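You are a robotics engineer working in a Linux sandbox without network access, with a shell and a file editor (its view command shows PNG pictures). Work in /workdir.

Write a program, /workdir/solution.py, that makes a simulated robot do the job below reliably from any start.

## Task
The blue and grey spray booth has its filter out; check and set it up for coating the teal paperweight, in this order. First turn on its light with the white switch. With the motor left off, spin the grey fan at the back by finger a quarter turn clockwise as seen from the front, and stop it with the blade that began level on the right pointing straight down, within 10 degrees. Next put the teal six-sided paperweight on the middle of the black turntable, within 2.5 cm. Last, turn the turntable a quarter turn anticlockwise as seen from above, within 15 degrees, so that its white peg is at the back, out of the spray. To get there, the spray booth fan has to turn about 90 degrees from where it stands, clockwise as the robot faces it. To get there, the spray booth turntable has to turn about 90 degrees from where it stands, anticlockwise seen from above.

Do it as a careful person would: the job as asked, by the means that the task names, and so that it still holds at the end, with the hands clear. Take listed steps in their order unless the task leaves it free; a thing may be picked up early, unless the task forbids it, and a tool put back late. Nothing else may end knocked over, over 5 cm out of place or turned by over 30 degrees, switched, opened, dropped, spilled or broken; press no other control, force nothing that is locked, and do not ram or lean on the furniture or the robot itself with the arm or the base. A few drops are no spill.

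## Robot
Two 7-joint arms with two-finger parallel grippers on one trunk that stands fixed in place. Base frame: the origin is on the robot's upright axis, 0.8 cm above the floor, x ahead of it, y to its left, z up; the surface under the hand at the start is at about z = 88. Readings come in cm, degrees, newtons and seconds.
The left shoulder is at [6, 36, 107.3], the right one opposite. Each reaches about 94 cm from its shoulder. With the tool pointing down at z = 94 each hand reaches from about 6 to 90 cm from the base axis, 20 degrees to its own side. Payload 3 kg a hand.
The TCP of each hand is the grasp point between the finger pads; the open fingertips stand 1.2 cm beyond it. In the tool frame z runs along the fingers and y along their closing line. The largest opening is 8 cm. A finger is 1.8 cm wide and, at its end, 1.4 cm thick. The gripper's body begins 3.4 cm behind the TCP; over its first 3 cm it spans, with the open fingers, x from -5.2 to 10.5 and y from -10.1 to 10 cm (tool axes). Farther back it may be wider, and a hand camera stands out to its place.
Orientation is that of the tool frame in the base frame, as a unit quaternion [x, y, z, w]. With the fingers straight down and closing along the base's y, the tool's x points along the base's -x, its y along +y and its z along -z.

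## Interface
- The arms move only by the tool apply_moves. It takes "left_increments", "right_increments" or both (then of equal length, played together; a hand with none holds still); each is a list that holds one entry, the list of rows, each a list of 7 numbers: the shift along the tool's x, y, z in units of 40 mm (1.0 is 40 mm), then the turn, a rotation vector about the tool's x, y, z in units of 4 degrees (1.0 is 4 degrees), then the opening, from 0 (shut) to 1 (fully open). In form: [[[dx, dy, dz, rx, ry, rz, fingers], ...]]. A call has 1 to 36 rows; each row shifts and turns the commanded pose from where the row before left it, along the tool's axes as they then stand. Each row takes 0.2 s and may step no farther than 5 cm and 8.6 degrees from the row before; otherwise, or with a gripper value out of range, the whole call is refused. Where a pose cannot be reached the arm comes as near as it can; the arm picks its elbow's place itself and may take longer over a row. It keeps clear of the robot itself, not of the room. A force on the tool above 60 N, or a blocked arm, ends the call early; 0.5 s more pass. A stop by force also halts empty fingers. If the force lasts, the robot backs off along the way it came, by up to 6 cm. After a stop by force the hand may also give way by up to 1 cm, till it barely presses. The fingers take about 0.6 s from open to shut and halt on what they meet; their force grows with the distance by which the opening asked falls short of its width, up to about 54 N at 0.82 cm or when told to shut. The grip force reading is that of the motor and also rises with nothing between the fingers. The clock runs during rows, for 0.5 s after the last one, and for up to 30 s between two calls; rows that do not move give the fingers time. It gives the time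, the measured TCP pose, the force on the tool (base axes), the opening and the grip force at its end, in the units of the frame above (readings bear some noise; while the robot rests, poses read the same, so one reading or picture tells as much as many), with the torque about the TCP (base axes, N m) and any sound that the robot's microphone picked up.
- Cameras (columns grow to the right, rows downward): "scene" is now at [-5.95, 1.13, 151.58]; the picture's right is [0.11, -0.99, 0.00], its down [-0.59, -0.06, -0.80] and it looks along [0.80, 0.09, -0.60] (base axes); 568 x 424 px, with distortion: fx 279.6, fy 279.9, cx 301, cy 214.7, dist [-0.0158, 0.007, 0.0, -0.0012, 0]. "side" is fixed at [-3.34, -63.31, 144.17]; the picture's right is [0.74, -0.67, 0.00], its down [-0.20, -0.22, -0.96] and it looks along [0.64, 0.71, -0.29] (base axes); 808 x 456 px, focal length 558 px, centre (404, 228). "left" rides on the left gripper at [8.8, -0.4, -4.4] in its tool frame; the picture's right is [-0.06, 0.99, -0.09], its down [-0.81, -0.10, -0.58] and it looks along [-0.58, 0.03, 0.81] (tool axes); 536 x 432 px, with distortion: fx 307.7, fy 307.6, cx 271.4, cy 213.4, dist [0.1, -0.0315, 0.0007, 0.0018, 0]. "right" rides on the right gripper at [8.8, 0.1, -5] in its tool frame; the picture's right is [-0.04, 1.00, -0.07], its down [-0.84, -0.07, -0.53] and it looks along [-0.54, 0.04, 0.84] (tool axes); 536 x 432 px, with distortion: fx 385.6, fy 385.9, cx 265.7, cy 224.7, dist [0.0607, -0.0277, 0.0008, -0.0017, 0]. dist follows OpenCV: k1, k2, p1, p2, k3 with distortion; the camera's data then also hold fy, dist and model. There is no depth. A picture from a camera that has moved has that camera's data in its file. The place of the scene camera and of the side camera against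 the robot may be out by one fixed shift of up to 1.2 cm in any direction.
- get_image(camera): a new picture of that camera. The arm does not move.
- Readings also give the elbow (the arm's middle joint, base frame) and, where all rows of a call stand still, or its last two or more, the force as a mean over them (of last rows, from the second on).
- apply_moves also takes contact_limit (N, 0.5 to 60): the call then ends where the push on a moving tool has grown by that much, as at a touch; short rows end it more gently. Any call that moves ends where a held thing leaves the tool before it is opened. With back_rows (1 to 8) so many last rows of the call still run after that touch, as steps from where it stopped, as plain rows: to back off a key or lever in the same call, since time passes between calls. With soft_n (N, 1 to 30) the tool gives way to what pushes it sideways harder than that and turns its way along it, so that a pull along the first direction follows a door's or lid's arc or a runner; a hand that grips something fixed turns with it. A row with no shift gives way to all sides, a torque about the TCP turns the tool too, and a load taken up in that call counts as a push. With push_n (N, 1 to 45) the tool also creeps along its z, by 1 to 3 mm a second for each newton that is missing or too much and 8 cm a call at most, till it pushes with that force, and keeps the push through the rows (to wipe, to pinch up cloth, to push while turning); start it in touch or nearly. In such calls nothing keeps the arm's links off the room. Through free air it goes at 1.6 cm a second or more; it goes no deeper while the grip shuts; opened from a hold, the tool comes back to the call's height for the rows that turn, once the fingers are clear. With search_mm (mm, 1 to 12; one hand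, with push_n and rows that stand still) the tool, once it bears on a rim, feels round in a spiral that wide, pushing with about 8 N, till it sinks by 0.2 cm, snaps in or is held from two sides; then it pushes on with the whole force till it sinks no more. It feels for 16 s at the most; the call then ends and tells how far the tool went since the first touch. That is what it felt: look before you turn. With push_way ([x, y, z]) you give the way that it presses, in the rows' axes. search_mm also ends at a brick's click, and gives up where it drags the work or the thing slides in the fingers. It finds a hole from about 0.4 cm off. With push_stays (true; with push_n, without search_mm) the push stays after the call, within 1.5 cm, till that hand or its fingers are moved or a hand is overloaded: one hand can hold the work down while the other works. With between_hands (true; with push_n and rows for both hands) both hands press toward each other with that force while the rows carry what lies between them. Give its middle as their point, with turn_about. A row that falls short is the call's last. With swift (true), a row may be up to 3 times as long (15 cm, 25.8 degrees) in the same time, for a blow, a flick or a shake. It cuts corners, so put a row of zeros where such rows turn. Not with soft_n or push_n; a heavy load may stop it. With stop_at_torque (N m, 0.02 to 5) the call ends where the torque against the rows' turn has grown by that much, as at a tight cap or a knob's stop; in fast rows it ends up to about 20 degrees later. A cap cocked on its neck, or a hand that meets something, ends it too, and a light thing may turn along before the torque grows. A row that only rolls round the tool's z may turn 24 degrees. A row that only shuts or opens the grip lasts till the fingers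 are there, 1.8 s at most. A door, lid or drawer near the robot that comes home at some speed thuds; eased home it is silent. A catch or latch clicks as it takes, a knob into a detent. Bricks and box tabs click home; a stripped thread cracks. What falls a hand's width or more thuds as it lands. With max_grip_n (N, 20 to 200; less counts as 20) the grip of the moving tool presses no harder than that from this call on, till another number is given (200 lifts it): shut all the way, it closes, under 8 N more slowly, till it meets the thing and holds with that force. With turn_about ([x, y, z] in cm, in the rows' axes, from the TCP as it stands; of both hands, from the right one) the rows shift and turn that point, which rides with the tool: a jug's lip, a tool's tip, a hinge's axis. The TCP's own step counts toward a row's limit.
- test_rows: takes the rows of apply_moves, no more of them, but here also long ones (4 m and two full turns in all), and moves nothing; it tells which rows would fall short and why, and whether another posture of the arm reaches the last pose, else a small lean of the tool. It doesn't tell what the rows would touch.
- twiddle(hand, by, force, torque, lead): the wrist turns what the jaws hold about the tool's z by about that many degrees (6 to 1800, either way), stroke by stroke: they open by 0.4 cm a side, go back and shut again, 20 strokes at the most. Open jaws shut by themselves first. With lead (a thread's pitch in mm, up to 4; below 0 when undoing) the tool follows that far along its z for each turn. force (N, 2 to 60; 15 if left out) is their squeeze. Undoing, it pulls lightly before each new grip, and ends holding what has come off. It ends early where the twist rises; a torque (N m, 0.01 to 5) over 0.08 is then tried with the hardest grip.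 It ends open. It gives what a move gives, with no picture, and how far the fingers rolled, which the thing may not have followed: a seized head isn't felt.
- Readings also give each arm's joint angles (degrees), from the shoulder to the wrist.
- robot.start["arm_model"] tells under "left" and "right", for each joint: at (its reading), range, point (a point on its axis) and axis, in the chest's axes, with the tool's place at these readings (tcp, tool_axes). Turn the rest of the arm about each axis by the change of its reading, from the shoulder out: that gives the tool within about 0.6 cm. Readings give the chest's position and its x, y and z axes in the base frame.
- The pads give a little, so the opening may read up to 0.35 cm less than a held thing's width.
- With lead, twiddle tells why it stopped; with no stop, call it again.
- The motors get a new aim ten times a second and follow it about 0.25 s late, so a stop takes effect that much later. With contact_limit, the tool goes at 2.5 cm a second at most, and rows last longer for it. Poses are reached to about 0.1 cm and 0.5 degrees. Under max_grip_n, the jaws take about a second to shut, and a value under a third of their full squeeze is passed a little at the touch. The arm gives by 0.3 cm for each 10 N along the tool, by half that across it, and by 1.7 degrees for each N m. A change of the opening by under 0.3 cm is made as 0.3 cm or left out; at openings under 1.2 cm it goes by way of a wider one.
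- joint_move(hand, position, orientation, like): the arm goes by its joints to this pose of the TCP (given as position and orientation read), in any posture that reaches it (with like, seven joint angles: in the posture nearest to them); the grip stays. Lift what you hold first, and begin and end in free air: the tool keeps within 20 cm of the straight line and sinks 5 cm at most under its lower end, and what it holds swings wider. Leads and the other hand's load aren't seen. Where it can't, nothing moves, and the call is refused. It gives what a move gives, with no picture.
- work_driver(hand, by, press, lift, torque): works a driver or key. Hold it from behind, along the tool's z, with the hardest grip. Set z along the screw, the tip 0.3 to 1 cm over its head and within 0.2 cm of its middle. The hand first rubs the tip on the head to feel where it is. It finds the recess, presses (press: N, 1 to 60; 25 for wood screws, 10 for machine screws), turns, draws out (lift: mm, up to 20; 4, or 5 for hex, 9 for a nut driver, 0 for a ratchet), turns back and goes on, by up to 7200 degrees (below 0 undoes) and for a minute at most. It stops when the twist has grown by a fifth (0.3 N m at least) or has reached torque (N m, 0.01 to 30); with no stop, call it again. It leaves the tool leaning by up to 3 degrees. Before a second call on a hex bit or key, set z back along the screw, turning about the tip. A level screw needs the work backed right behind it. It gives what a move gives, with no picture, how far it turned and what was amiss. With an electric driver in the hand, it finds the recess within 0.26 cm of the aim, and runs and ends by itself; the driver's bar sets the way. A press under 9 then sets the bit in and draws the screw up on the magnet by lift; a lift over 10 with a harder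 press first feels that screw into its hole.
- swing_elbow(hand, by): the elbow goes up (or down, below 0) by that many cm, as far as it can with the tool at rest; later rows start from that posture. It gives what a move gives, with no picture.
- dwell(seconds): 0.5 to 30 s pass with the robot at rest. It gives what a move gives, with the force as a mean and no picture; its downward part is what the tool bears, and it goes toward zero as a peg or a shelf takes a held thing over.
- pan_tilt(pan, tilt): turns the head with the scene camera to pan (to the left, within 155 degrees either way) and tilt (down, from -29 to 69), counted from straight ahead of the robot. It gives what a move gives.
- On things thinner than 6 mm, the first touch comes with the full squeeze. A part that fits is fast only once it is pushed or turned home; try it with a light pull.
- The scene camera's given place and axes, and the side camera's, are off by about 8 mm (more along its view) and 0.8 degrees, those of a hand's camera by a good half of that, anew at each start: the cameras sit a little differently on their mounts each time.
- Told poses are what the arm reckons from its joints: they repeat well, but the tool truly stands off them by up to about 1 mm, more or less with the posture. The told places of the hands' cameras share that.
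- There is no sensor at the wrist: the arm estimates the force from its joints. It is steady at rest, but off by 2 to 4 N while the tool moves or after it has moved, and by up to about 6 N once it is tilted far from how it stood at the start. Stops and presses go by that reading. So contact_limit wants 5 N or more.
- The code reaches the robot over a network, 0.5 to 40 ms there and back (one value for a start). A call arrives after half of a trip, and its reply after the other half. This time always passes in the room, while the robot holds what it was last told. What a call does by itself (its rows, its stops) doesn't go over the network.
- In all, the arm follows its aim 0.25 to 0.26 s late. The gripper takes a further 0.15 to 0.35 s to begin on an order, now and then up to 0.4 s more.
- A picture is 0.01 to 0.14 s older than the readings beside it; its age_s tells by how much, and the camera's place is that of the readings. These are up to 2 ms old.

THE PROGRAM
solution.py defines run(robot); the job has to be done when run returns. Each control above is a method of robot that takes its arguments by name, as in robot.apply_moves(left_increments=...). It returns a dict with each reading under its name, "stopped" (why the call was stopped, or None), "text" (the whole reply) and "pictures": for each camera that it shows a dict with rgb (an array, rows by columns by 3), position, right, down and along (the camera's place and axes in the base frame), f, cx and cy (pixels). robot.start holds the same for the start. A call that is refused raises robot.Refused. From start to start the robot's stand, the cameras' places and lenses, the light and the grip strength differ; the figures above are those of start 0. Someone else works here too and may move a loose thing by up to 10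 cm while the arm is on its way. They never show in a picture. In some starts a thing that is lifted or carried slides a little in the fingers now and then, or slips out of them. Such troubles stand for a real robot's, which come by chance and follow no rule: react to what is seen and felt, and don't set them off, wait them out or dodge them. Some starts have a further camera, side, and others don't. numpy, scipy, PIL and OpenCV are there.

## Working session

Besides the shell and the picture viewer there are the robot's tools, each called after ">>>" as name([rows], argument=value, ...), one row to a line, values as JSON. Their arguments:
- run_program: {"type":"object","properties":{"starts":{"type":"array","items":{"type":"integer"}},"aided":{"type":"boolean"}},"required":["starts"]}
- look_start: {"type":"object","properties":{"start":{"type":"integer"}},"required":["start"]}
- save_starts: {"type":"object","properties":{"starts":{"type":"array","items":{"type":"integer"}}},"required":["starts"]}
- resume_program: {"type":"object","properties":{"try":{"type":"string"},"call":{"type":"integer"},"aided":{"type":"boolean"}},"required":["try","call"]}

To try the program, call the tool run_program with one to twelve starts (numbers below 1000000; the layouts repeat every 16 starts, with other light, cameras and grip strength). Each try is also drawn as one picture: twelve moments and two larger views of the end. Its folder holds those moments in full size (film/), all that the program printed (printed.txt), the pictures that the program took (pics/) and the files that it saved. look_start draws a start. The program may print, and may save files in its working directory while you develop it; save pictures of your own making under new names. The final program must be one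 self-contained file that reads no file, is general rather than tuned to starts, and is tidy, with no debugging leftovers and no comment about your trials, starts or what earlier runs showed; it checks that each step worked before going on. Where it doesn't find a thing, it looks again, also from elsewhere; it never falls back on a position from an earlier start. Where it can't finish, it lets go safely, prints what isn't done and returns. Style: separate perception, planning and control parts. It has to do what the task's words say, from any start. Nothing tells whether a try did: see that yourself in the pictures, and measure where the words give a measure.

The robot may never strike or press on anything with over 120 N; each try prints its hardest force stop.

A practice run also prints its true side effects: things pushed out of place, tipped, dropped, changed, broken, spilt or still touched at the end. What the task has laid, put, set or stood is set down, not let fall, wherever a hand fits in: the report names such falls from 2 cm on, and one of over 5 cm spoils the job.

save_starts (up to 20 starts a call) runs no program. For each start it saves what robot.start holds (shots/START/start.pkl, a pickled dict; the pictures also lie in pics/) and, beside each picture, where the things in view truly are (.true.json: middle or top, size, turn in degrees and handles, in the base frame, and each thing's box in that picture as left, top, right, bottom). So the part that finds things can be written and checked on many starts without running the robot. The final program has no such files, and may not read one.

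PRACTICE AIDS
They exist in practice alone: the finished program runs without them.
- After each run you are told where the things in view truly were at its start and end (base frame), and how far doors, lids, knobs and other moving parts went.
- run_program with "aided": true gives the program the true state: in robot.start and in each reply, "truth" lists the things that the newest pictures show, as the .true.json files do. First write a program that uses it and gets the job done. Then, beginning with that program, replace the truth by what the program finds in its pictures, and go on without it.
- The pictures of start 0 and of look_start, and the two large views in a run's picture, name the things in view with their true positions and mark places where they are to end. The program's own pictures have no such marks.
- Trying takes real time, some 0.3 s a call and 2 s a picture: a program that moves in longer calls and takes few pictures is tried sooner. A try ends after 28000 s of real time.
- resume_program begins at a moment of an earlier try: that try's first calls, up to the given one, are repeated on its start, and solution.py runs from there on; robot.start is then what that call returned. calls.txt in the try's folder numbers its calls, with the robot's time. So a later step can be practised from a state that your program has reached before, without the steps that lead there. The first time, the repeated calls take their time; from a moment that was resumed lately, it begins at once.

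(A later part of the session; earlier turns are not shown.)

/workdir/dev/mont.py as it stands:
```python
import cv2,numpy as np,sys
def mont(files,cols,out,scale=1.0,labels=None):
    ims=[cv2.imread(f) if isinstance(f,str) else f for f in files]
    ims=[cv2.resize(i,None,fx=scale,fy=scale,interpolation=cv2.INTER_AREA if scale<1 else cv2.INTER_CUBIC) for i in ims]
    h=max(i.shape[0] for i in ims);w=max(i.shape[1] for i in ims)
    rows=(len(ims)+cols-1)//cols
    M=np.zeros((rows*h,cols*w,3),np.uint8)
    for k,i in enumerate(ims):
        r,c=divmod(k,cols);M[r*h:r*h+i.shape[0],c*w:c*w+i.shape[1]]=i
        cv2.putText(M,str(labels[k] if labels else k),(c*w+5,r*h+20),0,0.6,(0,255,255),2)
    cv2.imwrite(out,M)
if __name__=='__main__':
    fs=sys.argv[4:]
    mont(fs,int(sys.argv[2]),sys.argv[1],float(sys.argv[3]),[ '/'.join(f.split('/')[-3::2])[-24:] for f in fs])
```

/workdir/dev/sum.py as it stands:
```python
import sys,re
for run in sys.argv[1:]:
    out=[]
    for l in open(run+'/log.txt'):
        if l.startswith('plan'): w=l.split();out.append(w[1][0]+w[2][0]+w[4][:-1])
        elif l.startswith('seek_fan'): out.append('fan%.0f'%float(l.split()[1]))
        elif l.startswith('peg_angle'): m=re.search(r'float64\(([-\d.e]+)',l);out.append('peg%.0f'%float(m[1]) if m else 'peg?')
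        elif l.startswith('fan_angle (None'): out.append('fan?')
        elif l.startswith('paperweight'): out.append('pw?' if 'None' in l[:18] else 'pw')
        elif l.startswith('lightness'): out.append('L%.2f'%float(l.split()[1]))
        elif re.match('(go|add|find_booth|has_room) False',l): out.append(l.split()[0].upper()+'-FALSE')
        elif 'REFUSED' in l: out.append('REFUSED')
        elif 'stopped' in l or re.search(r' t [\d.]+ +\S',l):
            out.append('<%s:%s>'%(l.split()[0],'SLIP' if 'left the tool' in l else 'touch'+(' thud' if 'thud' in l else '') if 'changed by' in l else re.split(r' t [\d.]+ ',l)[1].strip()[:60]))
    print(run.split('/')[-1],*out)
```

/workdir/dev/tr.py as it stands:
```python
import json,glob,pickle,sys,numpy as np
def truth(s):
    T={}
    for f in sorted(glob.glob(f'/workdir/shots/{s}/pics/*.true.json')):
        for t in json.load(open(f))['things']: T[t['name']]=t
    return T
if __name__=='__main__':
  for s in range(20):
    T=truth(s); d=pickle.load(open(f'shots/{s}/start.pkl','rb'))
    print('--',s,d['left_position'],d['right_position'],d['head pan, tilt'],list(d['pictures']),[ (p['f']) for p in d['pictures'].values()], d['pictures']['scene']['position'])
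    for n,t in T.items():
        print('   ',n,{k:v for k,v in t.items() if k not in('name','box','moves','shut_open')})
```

```bash
cd /workdir && python dev/sum.py runs/021_start2010; cut -c1-230 runs/021_start2010/log.txt | sed -n 55,260p
```

```text
021_start2010 Vl7.0 Vr3.6 Vr4.0 Pr2.0 <38:touch> L0.52 L0.07 fan0 Sr0.6 Sl0.8 fan-47 Sl0.8 Sr0.5 fan-94 Sl1.2 fan-84 Sl1.1 fan-91 pw? Vl4.0 pw peg? Vl4.0 peg-129 Cl1.3 Cr1.6 pw pw <118:touch> pw Cr1.7 pw pw <133:touch> pw peg-131 Dr0.2 Dl-0.5 Dr0.2 Dl-0.0 Dr0.2 Dl-0.0 Dr0.2 Dl0.0
    36 img right
add True tt [53.58 -6.2  78.57] sw [ 48.82 -23.53 109.81] fan [74.67 -3.81 93.49] [6.466, 0.948, 0.95, 0.872, -0.04] L [ 0.28  0.25 -0.17] R [-0.12  0.18  0.07] (0.5s)
    37 mv right [45.02, -23.9, 110.14] [ 14. -38.   4. 157.  -3.  38.  14.] F [-1.9, -1.7, 1.6] op 0.0 t 54.0  
    38 mv right [47.23, -23.67, 111.31] [ 13. -34.   4. 153.  -4.  38.  14.] F [-3.4, -0.3, 0.5] op 0.0 t 57.8 stopped in row 16 (right hand): the force on the tool changed by as much as was asked; the commanded pose now lies on t
    39 mv right [33.81, -23.29, 117.1] [ 19. -64.   8. 160.   0.  61.  18.] F [-1.5, 0.0, 1.3] op 0.0 t 59.9  
    40 img right
lightness 0.5168071 (0.0s)
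lightness 0.074186325 (0.0s)
    41 img right
fan_angle (np.float64(0.010606108254218378), None) (0.1s)
seek_fan 0.010606108254215485 (0.7s)
plan Stroking right margin 0.66 [-15.22 -19.84  71.93   1.4   -4.21 -16.2    4.85   0.73] [  69.   26.  -21.  129. -119.   85.   70.] by -45.00530305412711 (4.7s)
plan Stroking left margin 0.81 [   2.59   14.63 -119.74    0.7     1.75   -9.41    5.54    4.49] [ 87.  47. -41. 105. -87.  42.  77.] by -45.00530305412711 (4.6s)
    42 jm right [  9. -57.   6. 143.   0.  75.  13.] dev 0.1cm t 70.5  
    43 jm right [ -0. -50.   4. 125.   0.  90.   9.] dev 0.2cm t 71.7  
    44 jm right [-10. -42.   2. 108.  -0. 105.   5.] dev 0.2cm t 73.1  
    45 jm right [-19. -35.  -0.  90.  -0. 120.   1.] dev 0.3cm t 74.2  
go True (19.4s)
    46 jm left [ -2. -30.   2.  98.  -7. 108.  11.] dev 0.2cm t 75.7  
    47 jm left [ 17. -25.   4. 106. -14.  95.  22.] dev 0.1cm t 77.8  
    48 jm left [ 36. -19.   6. 115. -22.  83.  34.] dev 0.2cm t 79.0  
    49 jm left [ 48.  -6.   6. 116. -31.  88.  39.] dev 0.3cm t 80.0  
    50 jm left [ 62.   8.   4. 116. -42.  94.  43.] dev 0.1cm t 81.1  
    51 jm left [ 56.  17.   3. 127. -30.  91.  24.] dev 0.1cm t 83.0  
    52 jm left [ 63.  25.  -7. 120. -46.  76.  40.] dev 0.4cm t 84.1  
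    53 jm left [ 72.  32. -18. 114. -61.  61.  54.] dev 0.3cm t 85.2  
    54 jm left [ 79.  39. -29. 108. -78.  45.  69.] dev 0.5cm t 87.0  
    55 jm left [ 86.  46. -39. 105. -88.  43.  77.] dev 0.7cm t 88.0  
go True (21.0s)
has_room True [0.84 0.71] (0.0s)
    56 img left
add True tt [53.6  -6.17 78.55] sw [ 48.84 -23.49 109.77] fan [74.66 -3.8  93.46] [6.421, 0.946, 0.95, 0.872, -0.032] L [ 0.37  0.24 -0.09] R [-0.07  0.2   0.11] (0.6s)
    57 mv left [69.15, -9.61, 89.58] [ 72.  55. -38.  89. -88.  36.  72.] F [-2.7, -1.1, -2.6] op 0.0 t 93.6  
    58 mv left [73.84, -9.0, 89.55] [ 66.  59. -37.  80. -86.  33.  68.] F [-1.7, -0.5, -2.7] op 0.0 t 96.5  
    59 mv left [73.4, -4.52, 87.3] [ 66.  57. -39.  86. -90.  29.  92.] F [-1.4, -1.1, -3.2] op 0.0 t 100.6  
    60 mv left [68.83, -5.79, 86.94] [ 73.  55. -40.  94. -90.  32.  95.] F [-1.7, -0.5, -3.2] op 0.0 t 102.2  
    61 mv left [58.06, -6.72, 87.19] [ 85.  44. -40. 110. -91.  40.  99.] F [3.0, 5.6, 3.8] op 0.0 t 103.7  
    62 img left
fan_angle (np.float64(25.4390129395883), None) (0.1s)
seek_fan -46.560987060411705 (0.8s)
plan Stroking left margin 0.80 [  2.89 -11.69 -82.69  -2.8    3.53  -7.1    4.63   0.83] [  86.   42.  -34.  109. -102.   76.   49.] by -43.439012939588295 (5.3s)
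plan Stroking right margin 0.53 [-22.26  -3.31  46.41   4.9    1.62  -7.71   5.47  -0.46] [  63.   29.  -20.  131. -111.   78.   39.] by -43.439012939588295 (5.1s)
    63 jm left [ 85.  43. -36. 110. -97.  58.  74.] dev 0.1cm t 115.5  
    64 jm left [  84.   41.  -32.  110. -103.   76.   49.] dev 0.5cm t 116.9  
go True (21.8s)
has_room True [0.84 0.75] (0.0s)
    65 mv left [68.93, -6.86, 98.95] [  73.   50.  -33.   95. -107.   67.   48.] F [-2.7, -2.7, -3.7] op 0.0 t 121.9  
    66 mv left [73.6, -6.33, 99.0] [  67.   54.  -33.   86. -108.   64.   47.] F [-3.0, -3.0, -3.8] op 0.0 t 124.8  
    67 mv left [73.88, -9.34, 95.16] [  64.   56.  -29.   82. -110.   56.   61.] F [-1.0, -2.4, -3.5] op 0.0 t 129.1  
    68 mv left [69.32, -10.04, 95.89] [  69.   50.  -29.   91. -109.   60.   62.] F [-1.6, -2.2, -4.2] op 0.0 t 130.6  
    69 mv left [58.42, -11.29, 95.87] [  80.   42.  -28.  106. -106.   69.   63.] F [-0.6, -2.0, -3.2] op 0.0 t 132.1  
    70 img left
fan_angle (np.float64(-22.4900698257333), None) (0.1s)
seek_fan -94.4900698257333 (0.7s)
plan Stroking left margin 1.26 [ 12.8    4.5  -40.63  -2.19   1.98  -3.28   4.7    0.28] [ 83.  45. -33. 110. -86.  63.   9.] by 4.4900698257333005 (4.5s)
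    71 jm left [ 81.  43. -29. 108. -97.  66.  36.] dev 0.5cm t 137.9  
    72 jm left [ 82.  45. -31. 110. -87.  64.   9.] dev 0.6cm t 139.3  
go True (9.8s)
has_room True [1.28 1.2 ] (0.0s)
    73 mv left [68.41, -2.22, 89.03] [ 70.  53. -33.  96. -90.  56.   5.] F [-3.0, -2.2, -3.4] op 0.0 t 144.2  
    74 mv left [73.09, -1.69, 89.0] [ 65.  57. -33.  87. -90.  53.   2.] F [-3.2, -2.6, -2.4] op 0.0 t 147.1  
    75 mv left [73.18, -2.73, 88.89] [ 64.  56. -32.  88. -93.  48.   9.] F [-2.0, -2.2, -2.9] op 0.0 t 148.6  
    76 mv left [68.45, -2.47, 88.92] [ 70.  51. -34.  98. -94.  50.  13.] F [-0.9, -2.2, -3.5] op 0.0 t 150.1  
    77 mv left [57.5, -3.68, 88.9] [ 81.  42. -32. 113. -92.  59.  16.] F [-2.1, -1.7, -2.6] op 0.0 t 151.8  
    78 img left
fan_angle (np.float64(-11.656660562062696), None) (0.1s)
seek_fan -83.6566605620627 (0.6s)
plan Stroking left margin 1.16 [ 13.6    5.87 -42.3    1.47  -0.83  -6.41   4.61   3.66] [ 80.  42. -31. 112. -90.  60.   8.] by -6.343339437937303 (4.4s)
    79 jm left [ 80.  42. -31. 112. -90.  59.   8.] dev 0.2cm t 157.1  
go True (6.9s)
has_room True [1.17 1.18] (0.0s)
    80 mv left [68.38, -2.07, 88.22] [ 69.  51. -32.  97. -93.  51.   5.] F [-3.0, -1.7, -3.2] op 0.0 t 162.1  
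    81 mv left [73.04, -1.44, 88.18] [ 64.  55. -32.  89. -93.  48.   2.] F [-4.2, -1.9, -4.0] op 0.0 t 165.0  
    82 mv left [72.98, -0.81, 88.95] [ 64.  55. -32.  89. -90.  52.  13.] F [-1.7, -1.6, -3.0] op 0.0 t 166.7  
    83 mv left [68.39, -1.68, 88.2] [ 69.  52. -31.  96. -90.  55.  16.] F [-1.5, -0.7, -1.9] op 0.0 t 168.2  
    84 mv left [57.42, -2.83, 88.22] [ 80.  43. -30. 111. -88.  63.  20.] F [-0.8, -2.2, -3.8] op 0.0 t 169.9  
    85 img left
fan_angle (np.float64(-18.764403841578076), None) (0.1s)
seek_fan -90.76440384157807 (0.7s)
    86 img left
paperweight None (0.0s)
plan Viewing left margin 4.00 [ 42.71  68.87  -0.48 187.38] [ 44.  -4.  16. 114.  11.  79.  56.] by  (0.3s)
    87 jm left [ 72.  32. -17. 113. -66.  70.  27.] dev 0.3cm t 171.6  
    88 jm left [ 65.  22.  -4. 113. -43.  77.  34.] dev 0.2cm t 172.8  
    89 jm left [ 55.   9.   6. 114. -16.  77.  45.] dev 0.2cm t 174.1  
    90 jm left [ 53.  -4.   6. 114.  10.  78.  56.] dev 1.2cm t 175.6  
go True (8.1s)
has_room True [4. 4.] (0.0s)
    91 img left
paperweight [31.44 -7.74 76.41] turn 5.5 size [4.75 3.95] tilt 0 [-0.  0.  1.] {} (0.2s)
    92 img left
peg_angle (None, None) (0.0s)
plan Viewing left margin 4.00 [30.07 58.11 -0.14 10.81] [ 40.  11.  26. 138. -98.  61. -43.] by  (0.3s)
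    93 jm left [ 52.  -3.   7. 125. -14.  67.  38.] dev 0.2cm t 177.4  
    94 jm left [ 52.  -2.   8. 135. -39.  56.  19.] dev 0.4cm t 178.8  
    95 jm left [ 53.   4.  10. 136. -68.  58. -13.] dev 1.0cm t 180.2  
    96 jm left [ 40.  11.  27. 138. -98.  61. -43.] dev 0.1cm t 181.7  
go True (8.4s)
has_room True [4. 4.] (0.0s)
    97 img left
peg_angle (np.float64(-128.71266384794254), None) (0.1s)
plan Carrying left margin 1.38 [-0.08 24.26 54.08  0.21] [ 86.   4. -10. 141. -55.  44. -54.] by  (2.7s)
plan Carrying right margin 1.64 [ -0.73 -36.3   49.4    0.12] [ 91.   7. -19. 138. -33.  66. -32.] by  (2.6s)
    98 jm left [ 41.   0.  27. 133. -94.  67. -69.] dev 0.9cm t 188.5  
    99 jm left [ 27. -15.  27. 121. -82.  73. -53.] dev 0.2cm t 190.4  
    100 jm left [ 22. -31.  18. 110. -69.  78. -38.] dev 0.3cm t 191.6  
    101 jm left [  9. -32.  12. 104. -47.  92. -25.] dev 0.3cm t 193.5  
    102 jm left [ -6. -34.   6.  97. -23. 106. -12.] dev 0.1cm t 194.8  
    103 jm left [-19. -35.  -0.  90.  -0. 120.   0.] dev 0.2cm t 196.8  
go True (20.5s)
    104 jm right [ -2. -31.  -3. 102.  -1. 111.   0.] dev 0.1cm t 198.0  
    105 jm right [ 14. -27.  -5. 115.  -1. 101.  -1.] dev 0.2cm t 199.9  
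    106 jm right [ 30. -23.  -7. 128.  -1.  91.  -2.] dev 0.3cm t 201.1  
    107 jm right [ 48. -19.  -9. 140.  -2.  82.  -2.] dev 0.3cm t 202.4  
    108 jm right [ 64. -10. -14. 140. -12.  77. -12.] dev 0.1cm t 203.6  
    109 jm right [ 69.  -2.  -8. 139. -22.  72. -22.] dev 1.0cm t 204.6  
    110 jm right [ 86.   7. -14. 138. -33.  67. -31.] dev 0.6cm t 205.7  
go True (13.1s)
has_room True [1.86 1.55] (0.0s)
    111 mv right [26.52, -0.81, 90.74] [ 86.   7. -14. 138. -33.  66. -32.] F [-2.2, 2.0, 2.2] op 7.97 t 207.9  
    112 img right
paperweight [31.52 -7.66 76.42] turn 6.5 size [4.75 3.95] tilt 0 [-0.  0.  1.] {} (0.2s)
has_room True [1.86 1.55] (0.0s)
    113 mv right [29.34, -4.78, 83.04] [ 85.  15. -19. 143. -39.  53. -28.] F [-1.8, 2.6, 2.2] op 7.97 t 212.2  
    114 img right
paperweight [31.57 -7.68 76.41] turn 6.4 size [4.75 3.95] tilt 0 [0. 0. 1.] {} (0.1s)
has_room True [1.86 1.58] (0.0s)
    115 mv right [31.53, -7.7, 78.8] [ 82.  21. -21. 144. -44.  45. -25.] F [-3.2, 2.2, 2.2] op 7.97 t 215.3  
    116 mv right [31.52, -7.71, 78.81] [ 81.  21. -21. 144. -44.  44. -25.] F [-1.2, 2.6, 1.1] op 4.61 t 217.1  
    117 mv right [31.55, -7.69, 80.66] [ 81.  17. -20. 145. -44.  47. -27.] F [-3.2, 2.6, -0.2] op 4.61 t 218.3  
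    118 mv right [36.96, -7.38, 81.47] [ 78.  18. -23. 142. -51.  43. -33.] F [-2.7, 0.5, 1.2] op 0.0 t 221.5 stopped in row 6 (right hand): the force on the tool changed by as much as was asked; the commanded pose now lies on the
    119 mv right [36.93, -7.37, 81.33] [ 78.  19. -23. 142. -51.  43. -32.] F [-3.2, 1.7, 1.0] op 8.0 t 223.0  
    120 mv right [33.41, -3.53, 88.37] [ 81.   8. -18. 141. -44.  56. -37.] F [-2.3, 2.5, 0.9] op 8.0 t 224.7  
    121 img right
paperweight [35.01 -3.18 76.43] turn -29.3 size [4.75 3.96] tilt 0 [0. 0. 1.] {} (0.1s)
plan Carrying right margin 1.70 [ -0.7  -39.94  47.17   0.16] [ 92.   4. -18. 143. -50.  57. -40.] by  (2.6s)
    122 mv right [33.42, -3.5, 88.38] [ 81.   8. -18. 141. -44.  56. -37.] F [-1.7, 1.8, 1.8] op 0.0 t 229.1  
    123 jm right [ 86.   4. -12. 143. -51.  57. -39.] dev 0.7cm t 230.1  
go True (7.4s)
has_room True [1.71 1.6 ] (0.0s)
    124 mv right [27.31, 1.19, 90.56] [ 86.   4. -12. 143. -51.  57. -39.] F [-3.1, 1.6, 0.9] op 7.97 t 231.7  
    125 img right
paperweight [34.97 -3.11 76.42] turn -29.6 size [4.76 3.96] tilt 0 [-0.  0.  1.] {} (0.1s)
has_room True [1.6 1.6] (0.0s)
    126 mv right [31.69, -1.24, 83.08] [ 81.  16. -15. 143. -60.  46. -32.] F [-1.1, 2.2, 2.5] op 7.97 t 235.9  
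    127 img right
paperweight [34.95 -3.13 76.41] turn -29.7 size [4.76 3.96] tilt 0 [0. 0. 1.] {} (0.1s)
has_room True [1.66 1.59] (0.0s)
    128 mv right [34.93, -3.09, 79.04] [ 77.  23. -18. 141. -67.  40. -28.] F [-3.5, 0.7, 3.0] op 7.97 t 239.0  
    129 mv right [34.93, -3.09, 79.04] [ 77.  23. -18. 141. -67.  40. -28.] F [-3.5, 0.5, 2.8] op 4.55 t 241.0  
    130 mv right [34.93, -3.15, 80.79] [ 77.  20. -18. 142. -66.  42. -30.] F [-3.1, 2.3, 0.7] op 4.55 t 242.2  
    131 mv right [40.56, -4.01, 81.93] [ 74.  21. -22. 138. -66.  39. -36.] F [-4.0, 1.8, -0.5] op 4.55 t 245.1  
    132 mv right [53.54, -6.18, 81.93] [ 64.  30. -26. 126. -64.  32. -47.] F [-2.3, 1.3, 0.6] op 4.55 t 250.9  
    133 mv right [53.61, -6.14, 81.17] [ 64.  31. -26. 125. -64.  32. -46.] F [-3.0, 1.4, 2.5] op 4.55 t 252.8 stopped in row 7 (right hand): the force on the tool changed by as much as was asked; the commanded pose now lies on th
    134 mv right [53.62, -6.14, 81.17] [ 64.  31. -26. 125. -64.  32. -46.] F [-3.0, 1.4, 2.7] op 7.95 t 254.1  
    135 mv right [49.05, -3.15, 88.05] [ 68.  19. -22. 130. -60.  42. -51.] F [-3.8, -0.5, 1.2] op 7.95 t 255.8  
    136 img right
paperweight [53.7  -6.07 78.56] turn -33.3 size [4.76 3.96] tilt 0 [ 0. -0.  1.] {} (0.1s)
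    137 img right
peg_angle (np.float64(-131.46310872059337), None) (0.0s)
plan Dragging right margin 0.21 [-28.37   0.1   36.16 136.05] [ 66.  28. -20. 118. -69.  47. -48.] by 131.46310872059337 (2.4s)
plan Dragging left margin -0.54 [ 10.65   0.2   35.76 141.19] [   3.   25.   40.  128. -112.   50.  -45.] by 131.46310872059337 (2.4s)
plan Dragging right margin 0.25 [-30.51   0.06  35.45 136.23] [ 73.  29. -28. 118. -66.  44. -48.] by 131.46310872059337 (2.3s)
plan Dragging left margin -0.04 [-29.5    0.    49.69 135.59] [  60.   26.  -19.  136.   18.  -20. -176.] by 131.46310872059337 (2.4s)
plan Dragging right margin 0.25 [-32.14   0.02  35.07 136.69] [ 49.  26.  -1. 118. -78.  53. -45.] by 131.46310872059337 (2.3s)
plan Dragging left margin -0.01 [-30.13   0.    49.8  136.98] [  61.   26.  -21.  137.   14.  -20. -173.] by 131.46310872059337 (2.4s)
plan Dragging right margin 0.25 [-29.62   0.07  35.   136.  ] [ 54.  27.  -6. 117. -75.  52. -45.] by 131.46310872059337 (2.3s)
plan Dragging left margin 0.01 [-29.61   0.    49.61 136.03] [  58.   26.  -17.  136.   21.  -20. -180.] by 131.46310872059337 (2.4s)
    138 mv right [49.02, -3.19, 88.02] [ 68.  19. -22. 130. -59.  42. -51.] F [-4.1, 0.2, 1.7] op 0.0 t 276.7  
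    139 jm right [ 63.   2.  -8. 140. -47.  58. -44.] dev 0.3cm t 278.0  
    140 jm right [ 64. -10.  -5. 140. -41.  67. -38.] dev 0.3cm t 279.1  
    141 jm right [ 56. -23.   6. 140. -34.  75. -31.] dev 0.3cm t 280.1  
    142 jm right [ 38. -26.   4. 127. -26.  86. -23.] dev 0.2cm t 281.5  
    143 jm right [ 18. -29.   3. 114. -17.  98. -16.] dev 0.2cm t 282.7  
    144 jm right [ -0. -32.   1. 102.  -9. 109.  -8.] dev 0.1cm t 284.7  
    145 jm right [-19. -35.  -0.  90.  -0. 120.   1.] dev 0.3cm t 285.9  
go True (38.6s)
```

View /workdir/runs/021_start2010/film.png

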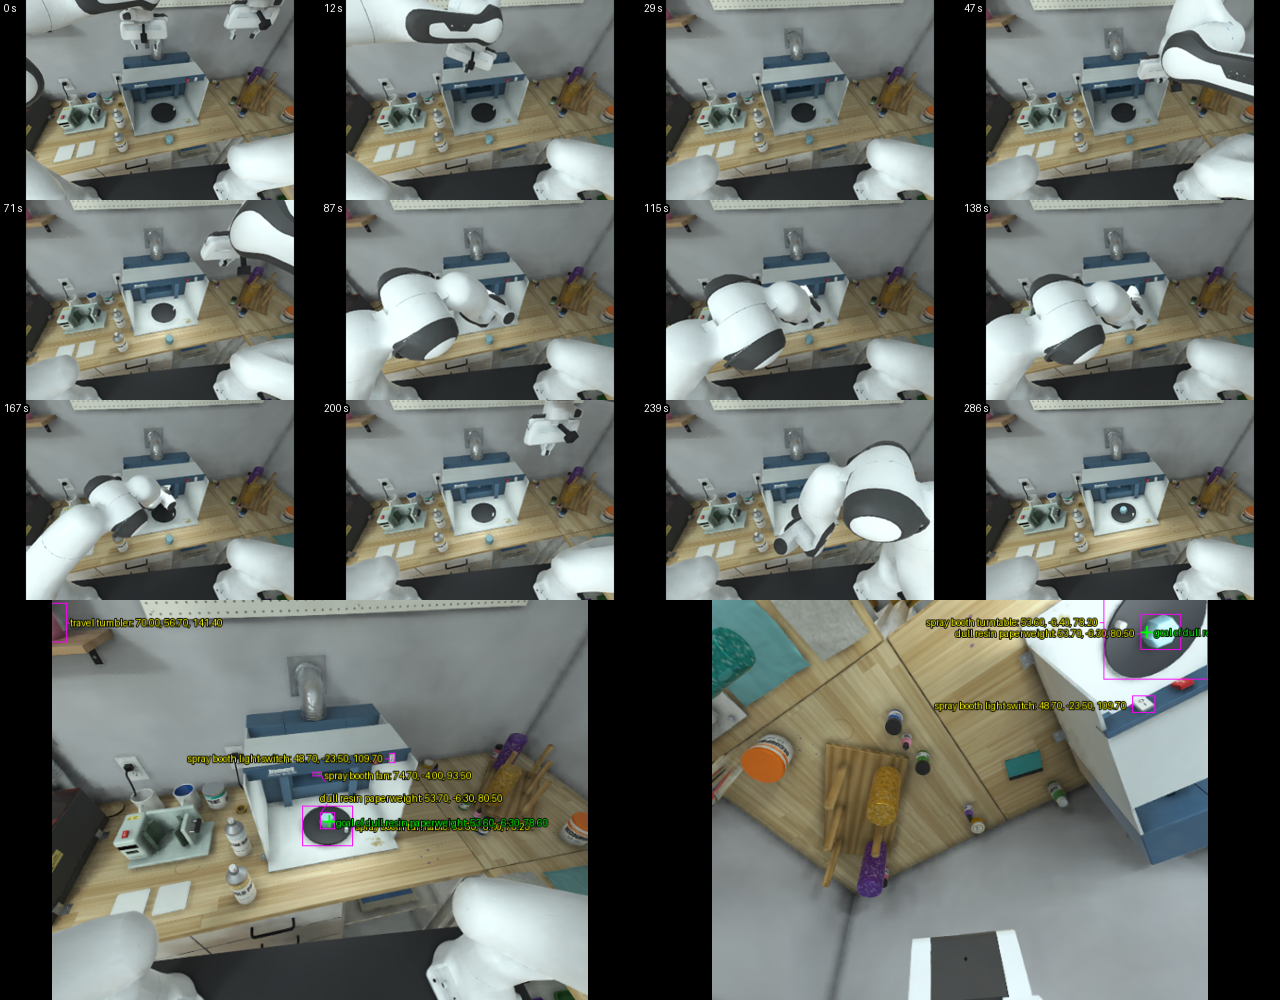

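```bash
cd /workdir && grep -E "^(find_booth|size_up|add)" runs/021_start2010/log.txt | cut -c1-200; cat dev/lib.py | head -60; ls shots | head -100 | tr '\n' ' '; ls runs/021_start2010 | tr '\n' ' '; grep -n "touch\|loose" src/*.py | cut -c1-170
```

```text
find_booth True tt [57.71 -5.93 73.31] sw [ 52.57 -24.76 107.17] fan [80.55 -3.32 89.48] [6.517, 1.026, 1.033, 0.946, -0.811] L [0. 0. 0.] R [0. 0. 0.] (1.4s)
size_up None tt [57.18 -5.86 73.94] sw [ 52.08 -24.55 107.54] fan [79.86 -3.27 89.99] [6.526, 1.019, 1.025, 0.938, -0.699] L [0. 0. 0.] R [0. 0. 0.] (2.5s)
size_up None tt [54.73 -6.46 76.62] sw [ 49.67 -24.53 109.26] fan [76.76 -4.06 92.21] [6.202, 0.989, 0.992, 0.912, -0.134] L [ 0.05 -0.07  0.17] R [0. 0. 0.] (2.0s)
add True tt [53.98 -6.15 77.66] sw [ 49.09 -23.92 109.72] fan [75.63 -3.7  92.97] [6.454, 0.973, 0.975, 0.896, -0.105] L [ 0.23  0.02 -0.36] R [ 0.2  -0.09  0.15] (0.4s)
add True tt [53.66 -6.12 78.44] sw [ 48.87 -23.47 109.74] fan [74.8  -3.75 93.39] [6.39, 0.949, 0.952, 0.874, -0.118] L [ 0.3   0.15 -0.11] R [-0.08  0.17  0.16] (0.4s)
add True tt [53.58 -6.2  78.57] sw [ 48.82 -23.53 109.81] fan [74.67 -3.81 93.49] [6.466, 0.948, 0.95, 0.872, -0.04] L [ 0.28  0.25 -0.17] R [-0.12  0.18  0.07] (0.5s)
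add True tt [53.6  -6.17 78.55] sw [ 48.84 -23.49 109.77] fan [74.66 -3.8  93.46] [6.421, 0.946, 0.95, 0.872, -0.032] L [ 0.37  0.24 -0.09] R [-0.07  0.2   0.11] (0.6s)
import sys,glob,pickle,time
sys.path.insert(0,'/workdir/dev')
for f in ('a_head','b_booth','c_see'): exec(compile(open(f'/workdir/src/{f}.py').read(),f'/workdir/src/{f}.py','exec'))
from mont import mont
from tr import truth
np.set_printoptions(precision=2,suppress=True,linewidth=200)
def true_values(T):
    tt=T['top of the spray booth turntable'];sh=tt['size'][0]/11.7
    return np.array([*tt['top'],tt['yaw']+90,sh,sh,(T['spray booth light switch']['centre'][2]-tt['top'][2])/35.8])
def draw(v,S,back=[],z=2,spacing=1.):
    im=cv2.resize(np.nan_to_num(v.rgb[...,::-1],nan=255).astype(np.uint8),None,fx=z,fy=z,interpolation=cv2.INTER_CUBIC);o=Outline(v,S,4,back,spacing)
    P=v.project(o._points(o._corners(S)));m=o.misses(v,S)
    for p,n,e,s in zip(P,o.normals,m,o.seen):
        q=lambda x:tuple(np.round(((x+.5)*z-.5)*16).astype(int).tolist())
        if s: cv2.line(im,q(p),q(p-n*e*5),(0,255,255),1,cv2.LINE_AA,4)
        cv2.circle(im,q(p),20,(0,255,0) if s else (0,0,255),-1,cv2.LINE_AA,4)
    return im
0 1 10 11 12 13 14 15 16 17 18 19 2 20 21 22 23 24 25 26 27 28 29 3 30 31 32 33 34 35 36 37 38 39 4 40 41 42 43 44 45 46 47 48 49 5 50 51 52 53 54 55 56 57 58 59 6 60 61 62 63 64 65 66 67 68 69 7 70 71 72 73 74 75 76 77 78 79 8 9 calls.txt film film.png log.txt pics printed.txt solution.py v001.pkl v002.pkl v003.pkl v014.pkl v027.pkl v032.pkl v036.pkl v040.pkl v041.pkl v056.pkl v062.pkl v070.pkl v078.pkl v085.pkl v086.pkl v091.pkl v092.pkl v097.pkl v112.pkl v114.pkl v121.pkl v125.pkl v127.pkl v136.pkl v137.pkl src/d_plan.py:105:    def __init__(self, booth, arm, other_balls, loose):
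src/d_plan.py:108:        for name, (foot, radius, height) in loose.items():
src/d_plan.py:130:        gaps[:, -6:, np.isin(self.names, motion.touching)] = np.inf
src/d_plan.py:151:    touching = ()  # what the fingers may touch
src/d_plan.py:194:    """Bring the edge of the shut fingers to the upper half of the white switch: look, stand near, touch.
src/d_plan.py:199:    touching = ("switches", "fascia", "roof")
src/d_plan.py:215:    touching = ("fan",)
src/d_plan.py:291:    """Turn the turntable with the shut fingertips on its top: stand over it, near, touch, drag (6), lift."""
src/d_plan.py:293:    touching = ("floor", "turntable")
src/f_job.py:14:        self.loose = {}  # name: (foot, radius, height) of things to keep clear of
src/f_job.py:24:        loose = {name: thing for name, thing in self.loose.items() if name not in moving}
src/f_job.py:25:        return Room(self.sight.booth, hand.arm, np.r_[balls[0], tcp + HAND_BULK @ frame[0].T], loose)
src/f_job.py:107:        self.loose["peg"] = self.sight.booth.on_table(angle, PEG_ORBIT), 1, PEG_HEIGHT
src/f_job.py:113:        self.loose["paperweight"] = self.weight.foot, 0.6 * self.weight.width, max(self.weight.size)
src/f_job.py:135:        self.loose = {"paperweight": (sight.booth.place([LIP - 8, 0, BENCH]), 14, 6),
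src/f_job.py:147:        del self.loose["high roof"]
src/f_job.py:157:        lookout, near, touching = Pressing(sight.booth).poses(choice)
src/f_job.py:160:                self.hand.shift(unit(touching[0] - near[0]) * (2.9 + force / 25), step=0.2, contact_limit=force)
src/f_job.py:171:            by = self.stroke_fan(angle, force=12 + 2 * stroke, untouched=stroke == 0)
src/f_job.py:177:    def stroke_fan(self, angle, force, untouched):
src/f_job.py:185:        if untouched:
src/f_job.py:244:            self.loose[f"peg's way {i}"] = booth.on_table(on_the_way, PEG_ORBIT), 1.5, PEG_HEIGHT
src/f_job.py:246:        self.loose = {name: self.loose[name] for name in ("paperweight", "peg")}
src/f_job.py:247:        _, near, touching, *dragging, _ = motion.poses(choice)
src/f_job.py:251:            lower = hand.aim[0] - touching[0]
```

```bash
cd /workdir && grep -h "^peg_angle" runs/01[5-9]*/log.txt | grep -o "float64([-0-9.]*" | sed 's/.*(//' | awk '$1<-45{printf "%.0f\n",$1}' | sort -n | uniq -c; ls -t dev/t*.py | head -6; for f in $(ls -t dev/t*.py | head -4); do echo "== $f"; cat $f; done; cat dev/pl.py dev/world.py dev/tr.py
```

```text
      2 -93
      3 -92
     10 -91
     28 -90
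     27 -89
      5 -88
      1 -87
dev/t24.py
dev/t22.py
dev/t23.py
dev/t21.py
dev/t20.py
dev/t19.py
== dev/t24.py
from pl import *
for f in('e_control','f_job'): exec(compile(open(f'/workdir/src/{f}.py').read(),f,'exec'))
from multiprocessing import Pool
class Fake:
    class Refused(Exception):pass
    def __init__(s,d): s.start=d;s.A={k:Arm(d,k) for k in('left','right')};s.q={k:np.radians(d[k+'_joint angles']) for k in s.A}
    def rep(s,h):
        p,R,_=s.A[h].shape(s.q[h][None]);return{'stopped':None,h+'_position':p[0],h+'_orientation':Rotation.from_matrix(R[0]).as_quat(),h+'_joint angles':np.degrees(s.q[h])}
    def joint_move(s,hand,like,**k): s.q[hand]=np.radians(like);return s.rep(hand)
    def apply_moves(s,**k): return{'stopped':None}
_pt=plan_transit;OUT=[]
def plan_transit(room,a,b,rng):
    t=time.process_time();r=_pt(room,a,b,rng);t=time.process_time()-t
    if r is None: OUT.append('NONE%.0fs'%t);return r
    q=np.concatenate([np.linspace(x,y,30) for x,y in zip(r,r[1:])]);real=~np.isin(room.names,['wall and shelves','high roof'])
    g=room.hand_margins(*room.arm.shape(q)[:2],Motion())[:,real].min(1);ga=2*room.arm_margins(q)[:,:len(real)][:,real].min(1)
    OUT.append('[%s %.0f %.1f/%.1f%s]'%(room.arm.side[0],np.linalg.norm(np.diff(r,axis=0)*SWEEP,axis=1).sum(),g.min(),ga.min(),' %.0fs'%t if t>3 else ''));return r
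BASE=[true_values(truth(k)) for k in range(16)]
def rnd(i):
    r=np.random.default_rng(i);sz=r.uniform(.85,1.1);sh=np.clip(sz*r.uniform(.97,1.12),.92,1.1)
    v=np.array([r.uniform(51,75),r.uniform(-20,6),90.7*sz+r.uniform(-1,1),r.uniform(-8,8),sh,sh,sz])
    k=np.linalg.norm((np.array(BASE)-v)[:,:3]*[.3,.2,1],axis=1).argmin();b=Booth(v)
    return setup(k)[0],b,np.r_[b.place([-23.3,.9,BENCH]),b.yaw,0,0,5.05*v[4],4.6*v[6]]
def one(s):
    OUT.clear();d,b,wv=rnd(s);F=Fake(d);J=Job(F);J.sight.values=np.r_[b.origin,b.yaw,b.scale,np.zeros(19)]
    J.seek_booth=lambda:0;J.sight.size_up=lambda v:0;J.sight.add=lambda v:True;J.body.view=lambda c:0;J.look=lambda:0
    def do(m):
        m,c=J.begin(m);h=J.hand;OUT.append(type(m).__name__[0]+h.side[0]+'%.1f'%rehearse(J.room(h,PARKED,m.moving),m,h.joints[None],c[None])[1].min())
        F.q[h.side]=rehearse(J.room(h,PARKED),m,h.joints[None],c[None])[0][0,0 if isinstance(m,Pressing) else -1];J.body.readings.update(F.rep(h.side))
    try:
        J.survey();do(Pressing(b));do(Stroking(b,0,-45));do(Stroking(b,-45,-45));do(Viewing(b,(LIP-3,0,0),(36,50),(50,85),(-15,15)))
        w=Paperweight(wv);J.loose={'paperweight':(w.foot,3,5),'peg':(b.on_table(-90,PEG_ORBIT),1,3)};do(Carrying(b,w))
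        J.loose['paperweight']=(b.origin,3,5);do(Dragging(b,90));OUT.append(str(J.stand_clear()))
    except Unfinished as e: OUT.append('FAIL')
    return f'{s} {b.origin.round()} {b.yaw:.0f} {b.scale[1:]} '+' '.join(o for o in OUT if o[0]!='[' or 's]' in o or min(map(float,o[:-1].split()[2].split('/')))<1)
if __name__=='__main__':
    with Pool() as p:
        for o in p.imap(one,range(int(sys.argv[1]),int(sys.argv[2]))): print(o,flush=True)
== dev/t22.py
from lib import *
import re
from multiprocessing import Pool
def load(run):
    V=[];vals=[];L=open(run+'/log.txt').read().split('\n');k=0
    for i,l in enumerate(L):
        if ' img ' in l and (k<3 or re.match('add|size_up',L[i+1])):
            k+=1;d=pickle.load(open(run+'/v%03d.pkl'%int(l.split()[0]),'rb'));(c,p),=d['pictures'].items();v=View(c,p)
            if c!='scene':
                pos,fr,half=np.array(d[c+'_position']),Rotation.from_quat(d[c+'_orientation']).as_matrix(),d[c+'_opening']/2
                for side in(-1,1): v.hide(pos+box(-1.5,1.5,side*(half-.7),side*(half+3),-3,1.7)@fr.T)
            V.append(v)
    return V
def err(run,vals):
    s=int(run.split('start')[1]);T=truth(s if s<80 else s%16);b=Booth(vals)
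    return np.r_[b.place([-7.05,-17.55,35.8])-T['spray booth light switch']['centre'],b.origin-T['top of the spray booth turntable']['top']]
if __name__=='__main__':
  for run in sys.argv[1:]:
    s=int(run.split('start')[1]);T=truth(s%16);o=[]
    for l in open(run+'/log.txt'):
        if l.startswith('add True'):
            a=[np.array(x.split(),float) for x in re.findall(r'\[([-\d. ]+)\]',l)[:2]];o.append(np.r_[a[1]-T['spray booth light switch']['centre'],a[0]-T['top of the spray booth turntable']['top']])
    print(run[-13:],o[-2][:3].round(1),o[-1][3:].round(1))
== dev/t23.py
from t22 import *
def one(run):
    V=load(run);S=Sight();S.find_booth(V[0],np.random.default_rng(0));S.size_up(V[1:3]);e0=err(run,S.values);S.size_up(V[3:4]);e1=err(run,S.values)
    c=S._fit(S.values,(3,))[1];o=[];v0=S.values
    for keep in([0,3],[0]+[i for i in(1,2) if c[i,0]>=max(40,c[i,1]/2)]+[3]):
        S.views=[V[i] for i in keep];S.values=v0;S.add(V[4]);S.add(V[5]);e=err(run,S.values)[:3]
        if len(V)>6:S.add(V[6])
        o.append(f'{e.round(1)} {np.linalg.norm(err(run,S.values)[3:]):.2f}')
    return f'{run[-13:]} {np.linalg.norm(e0[:3]):.1f} {np.linalg.norm(e1[:3]):.1f} {c[1:3].tolist()} '+' | '.join(o)
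if __name__=='__main__':
    with Pool() as p:
        for l in p.imap(one,sys.argv[1:]):print(l,flush=True)
== dev/t21.py
from lib import *
run='../runs/018_start1018/'
V=[]
for n in(1,2,3,14,30,35):
    d=pickle.load(open(run+f'v{n:03d}.pkl','rb'));(c,p),=d['pictures'].items();V.append(View(c,p));print(c,p.get('age_s'),p['f'])
vals=pickle.load(open(run+'v039.pkl','rb'))['sight']
S=Sight();S.views=V;S.values=vals
print(vals)
ims=[draw(v,s,z=1) for v,s in S._scenes(vals)]
for k in range(4):
    vals,c=S._fit(vals,(6,4,3,3));print(vals[:8],vals[8:],c.tolist())
true=np.r_[53.6,-6.3,78.6,6.1,.944,.947,.868,np.zeros(19)];vals=true
for k in range(3):
    vals,c=S._fit(vals,(6,4,3,3));print(vals[:8],vals[8:],c.tolist())
ims=[cv2.resize(i,(536,432)) for i in ims];cv2.imwrite('m1.png',np.vstack([np.hstack(ims[:3]),np.hstack(ims[3:])]))
from lib import *
exec(compile(open('/workdir/src/d_plan.py').read(),'d_plan','exec'))
def setup(s):
    d=pickle.load(open(f'/workdir/shots/{s}/start.pkl','rb'));T=truth(s);b=Booth(true_values(T));A={k:Arm(d,k) for k in('left','right')};pw=T['dull resin paperweight']
    wv=np.r_[pw['centre'][:2],pw['foot_top_z'][0],pw['yaw']-90,0,0,pw['size'][0],pw['size'][2]]
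    def room(side,loose):
        tcp,fr,balls=A['left' if side=='right' else 'right'].shape(PARKED[None]);return Room(b,A[side],np.r_[balls[0],tcp+HAND_BULK@fr[0].T],loose)
    return d,b,wv,room
def why(room,m,P):
    q=P.posture[None];arm=room.arm
    for p,R in m.poses(P.choice):
        q,miss=arm.solve(q,p[None],R[None],8);balls=hand_balls(m.opening);g=room._gaps((p+balls[:,:3]@R.T)[None],balls[:,3])[0];g[-6:,np.isin(room.names,m.touching)]=99
        i,j=np.unravel_index(g.argmin(),g.shape);tcp,frame,B=arm.shape(q);ga=room._gaps(B[:,3:],arm.radius[3:])[0];k,l=np.unravel_index(ga.argmin(),ga.shape)
        moving=np.concatenate([B[:,3:],tcp[:,None]+HAND_BULK@frame.transpose(0,2,1)],1);ped=np.broadcast_to(arm.point[0]-np.outer([10,20,28],UP),(1,3,3))
        print('     ',np.degrees(q[0]).round(),'miss %.2f hand %.2f'%(miss[0],g.min()),balls[i],room.names[j],'| arm %.2f link %.1f'%(room.arm_margin(q)[0],ga.min()),k+3,room.names[l],'self %.1f'%(nearest(moving[:,12:],np.concatenate([B[:,:6],ped],1))[0]-13),'lim %.0f'%np.degrees(np.minimum(q-arm.low,arm.high-q).min()))
from geo import *
from kin import *
from base import tool_frame,rz
def layout(s):
    T=truth(s);o,R=frame(s);L=lambda p:R@(np.array(p)-o)
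    sh=T['top of the spray booth turntable']['size'][0]/11.7; sz=L(T['spray booth light switch']['centre'])[2]/35.8
    return o,np.degrees(np.arctan2(R[0,1],R[0,0])),np.array([sh,sh,sz])
BOX=[[-32,40,-200,200,-90,-2.5],[-15.5,18,-24,24,-3,-1.8],[-9.7,9.7,-9.7,9.7,-2,0],[-1,1,-9.3,-7.3,0,3],
[-10.3,18,23,23.8,-3,36.7],[-10.3,18,-23.8,-23,-3,36.7],[-6.9,-6,-23,23,33.4,38],[-6.8,11.5,-23,23,35.5,38],
[17.8,30,-23,23,-3,5.8],[17.8,30,-23,23,28.4,38],[17.8,30,10.4,23,-3,38],[17.8,30,-23,-10.4,-3,38],[26.2,40,-200,200,-3,100],
[13.8,18,12,15.4,-3,30.5],[13.8,18,-15.4,-12,-3,30.5],[-28,30,25,200,-3,18],[-200,30,-200,-62,-90,-2.5],[-20,30,-200,-50,-3,20],[-26.4,-20.2,-2,3.6,-3,2.6],[21.6,23.3,-9.6,9.6,7.5,26.7]]
def hand_balls(opening):
    b=[(x,y,-4.0,.7) for x in(-1.4,1.4) for y in np.linspace(-9.5,9.5,13)]+[(0,y,-7.4,2.9) for y in np.linspace(-7.4,7.4,7)]
    b+=[(-4.5,y,z,.8) for y in(-1,1) for z in(-5.6,-7.5)]+[(9,0,-5.9,2.3),(6,0,-8,1.6),(0,5.5,-12,3),(0,-5.5,-12,3)]
    for s in(-1,1): b+=[(0,s*(opening/2+1.4),-2.7,1.3),(0,s*(opening/2+.8),-1.1,1),(0,s*(opening/2+.7),.3,1)]
    return np.array(b,float)
def sdf(P,r,o,yaw,sc):
    B=np.array(BOX,np.float32).reshape(-1,3,2)*sc[:,None].astype(np.float32);c=B.mean(2);h=(B[...,1]-B[...,0])/2
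    X=((P-o)@rz(yaw)).astype(np.float32)
    d=np.maximum(np.abs(X[...,None,:]-c)-h,0)
    return np.sqrt((d*d).sum(-1))-r[:,None]
def selfclear(A,q,H,hr):
    b=A.balls(q);P=np.concatenate([b[:,15:],H],1);r=np.r_[A.radius[15:],hr]
    base=A.point[0]-np.array([[0,0,k] for k in(9,18,27)]);Q=np.concatenate([b[:,:6],np.broadcast_to(base,(len(q),3,3))],1)
    d=(np.linalg.norm(P[:,:,None]-Q[:,None],axis=-1)-r[:,None]-6.5).min((1,2))
    mast=(np.hypot(b[...,0]+14,b[...,1])-A.radius-6).min(1)
    plat=np.where(b[...,0]<26,b[...,2]-A.radius-75,50).min(1)
    return np.minimum(np.minimum(d,mast),plat)
import json,glob,pickle,sys,numpy as np
def truth(s):
    T={}
    for f in sorted(glob.glob(f'/workdir/shots/{s}/pics/*.true.json')):
        for t in json.load(open(f))['things']: T[t['name']]=t
    return T
if __name__=='__main__':
  for s in range(20):
    T=truth(s); d=pickle.load(open(f'shots/{s}/start.pkl','rb'))
    print('--',s,d['left_position'],d['right_position'],d['head pan, tilt'],list(d['pictures']),[ (p['f']) for p in d['pictures'].values()], d['pictures']['scene']['position'])
    for n,t in T.items():
        print('   ',n,{k:v for k,v in t.items() if k not in('name','box','moves','shut_open')})
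```

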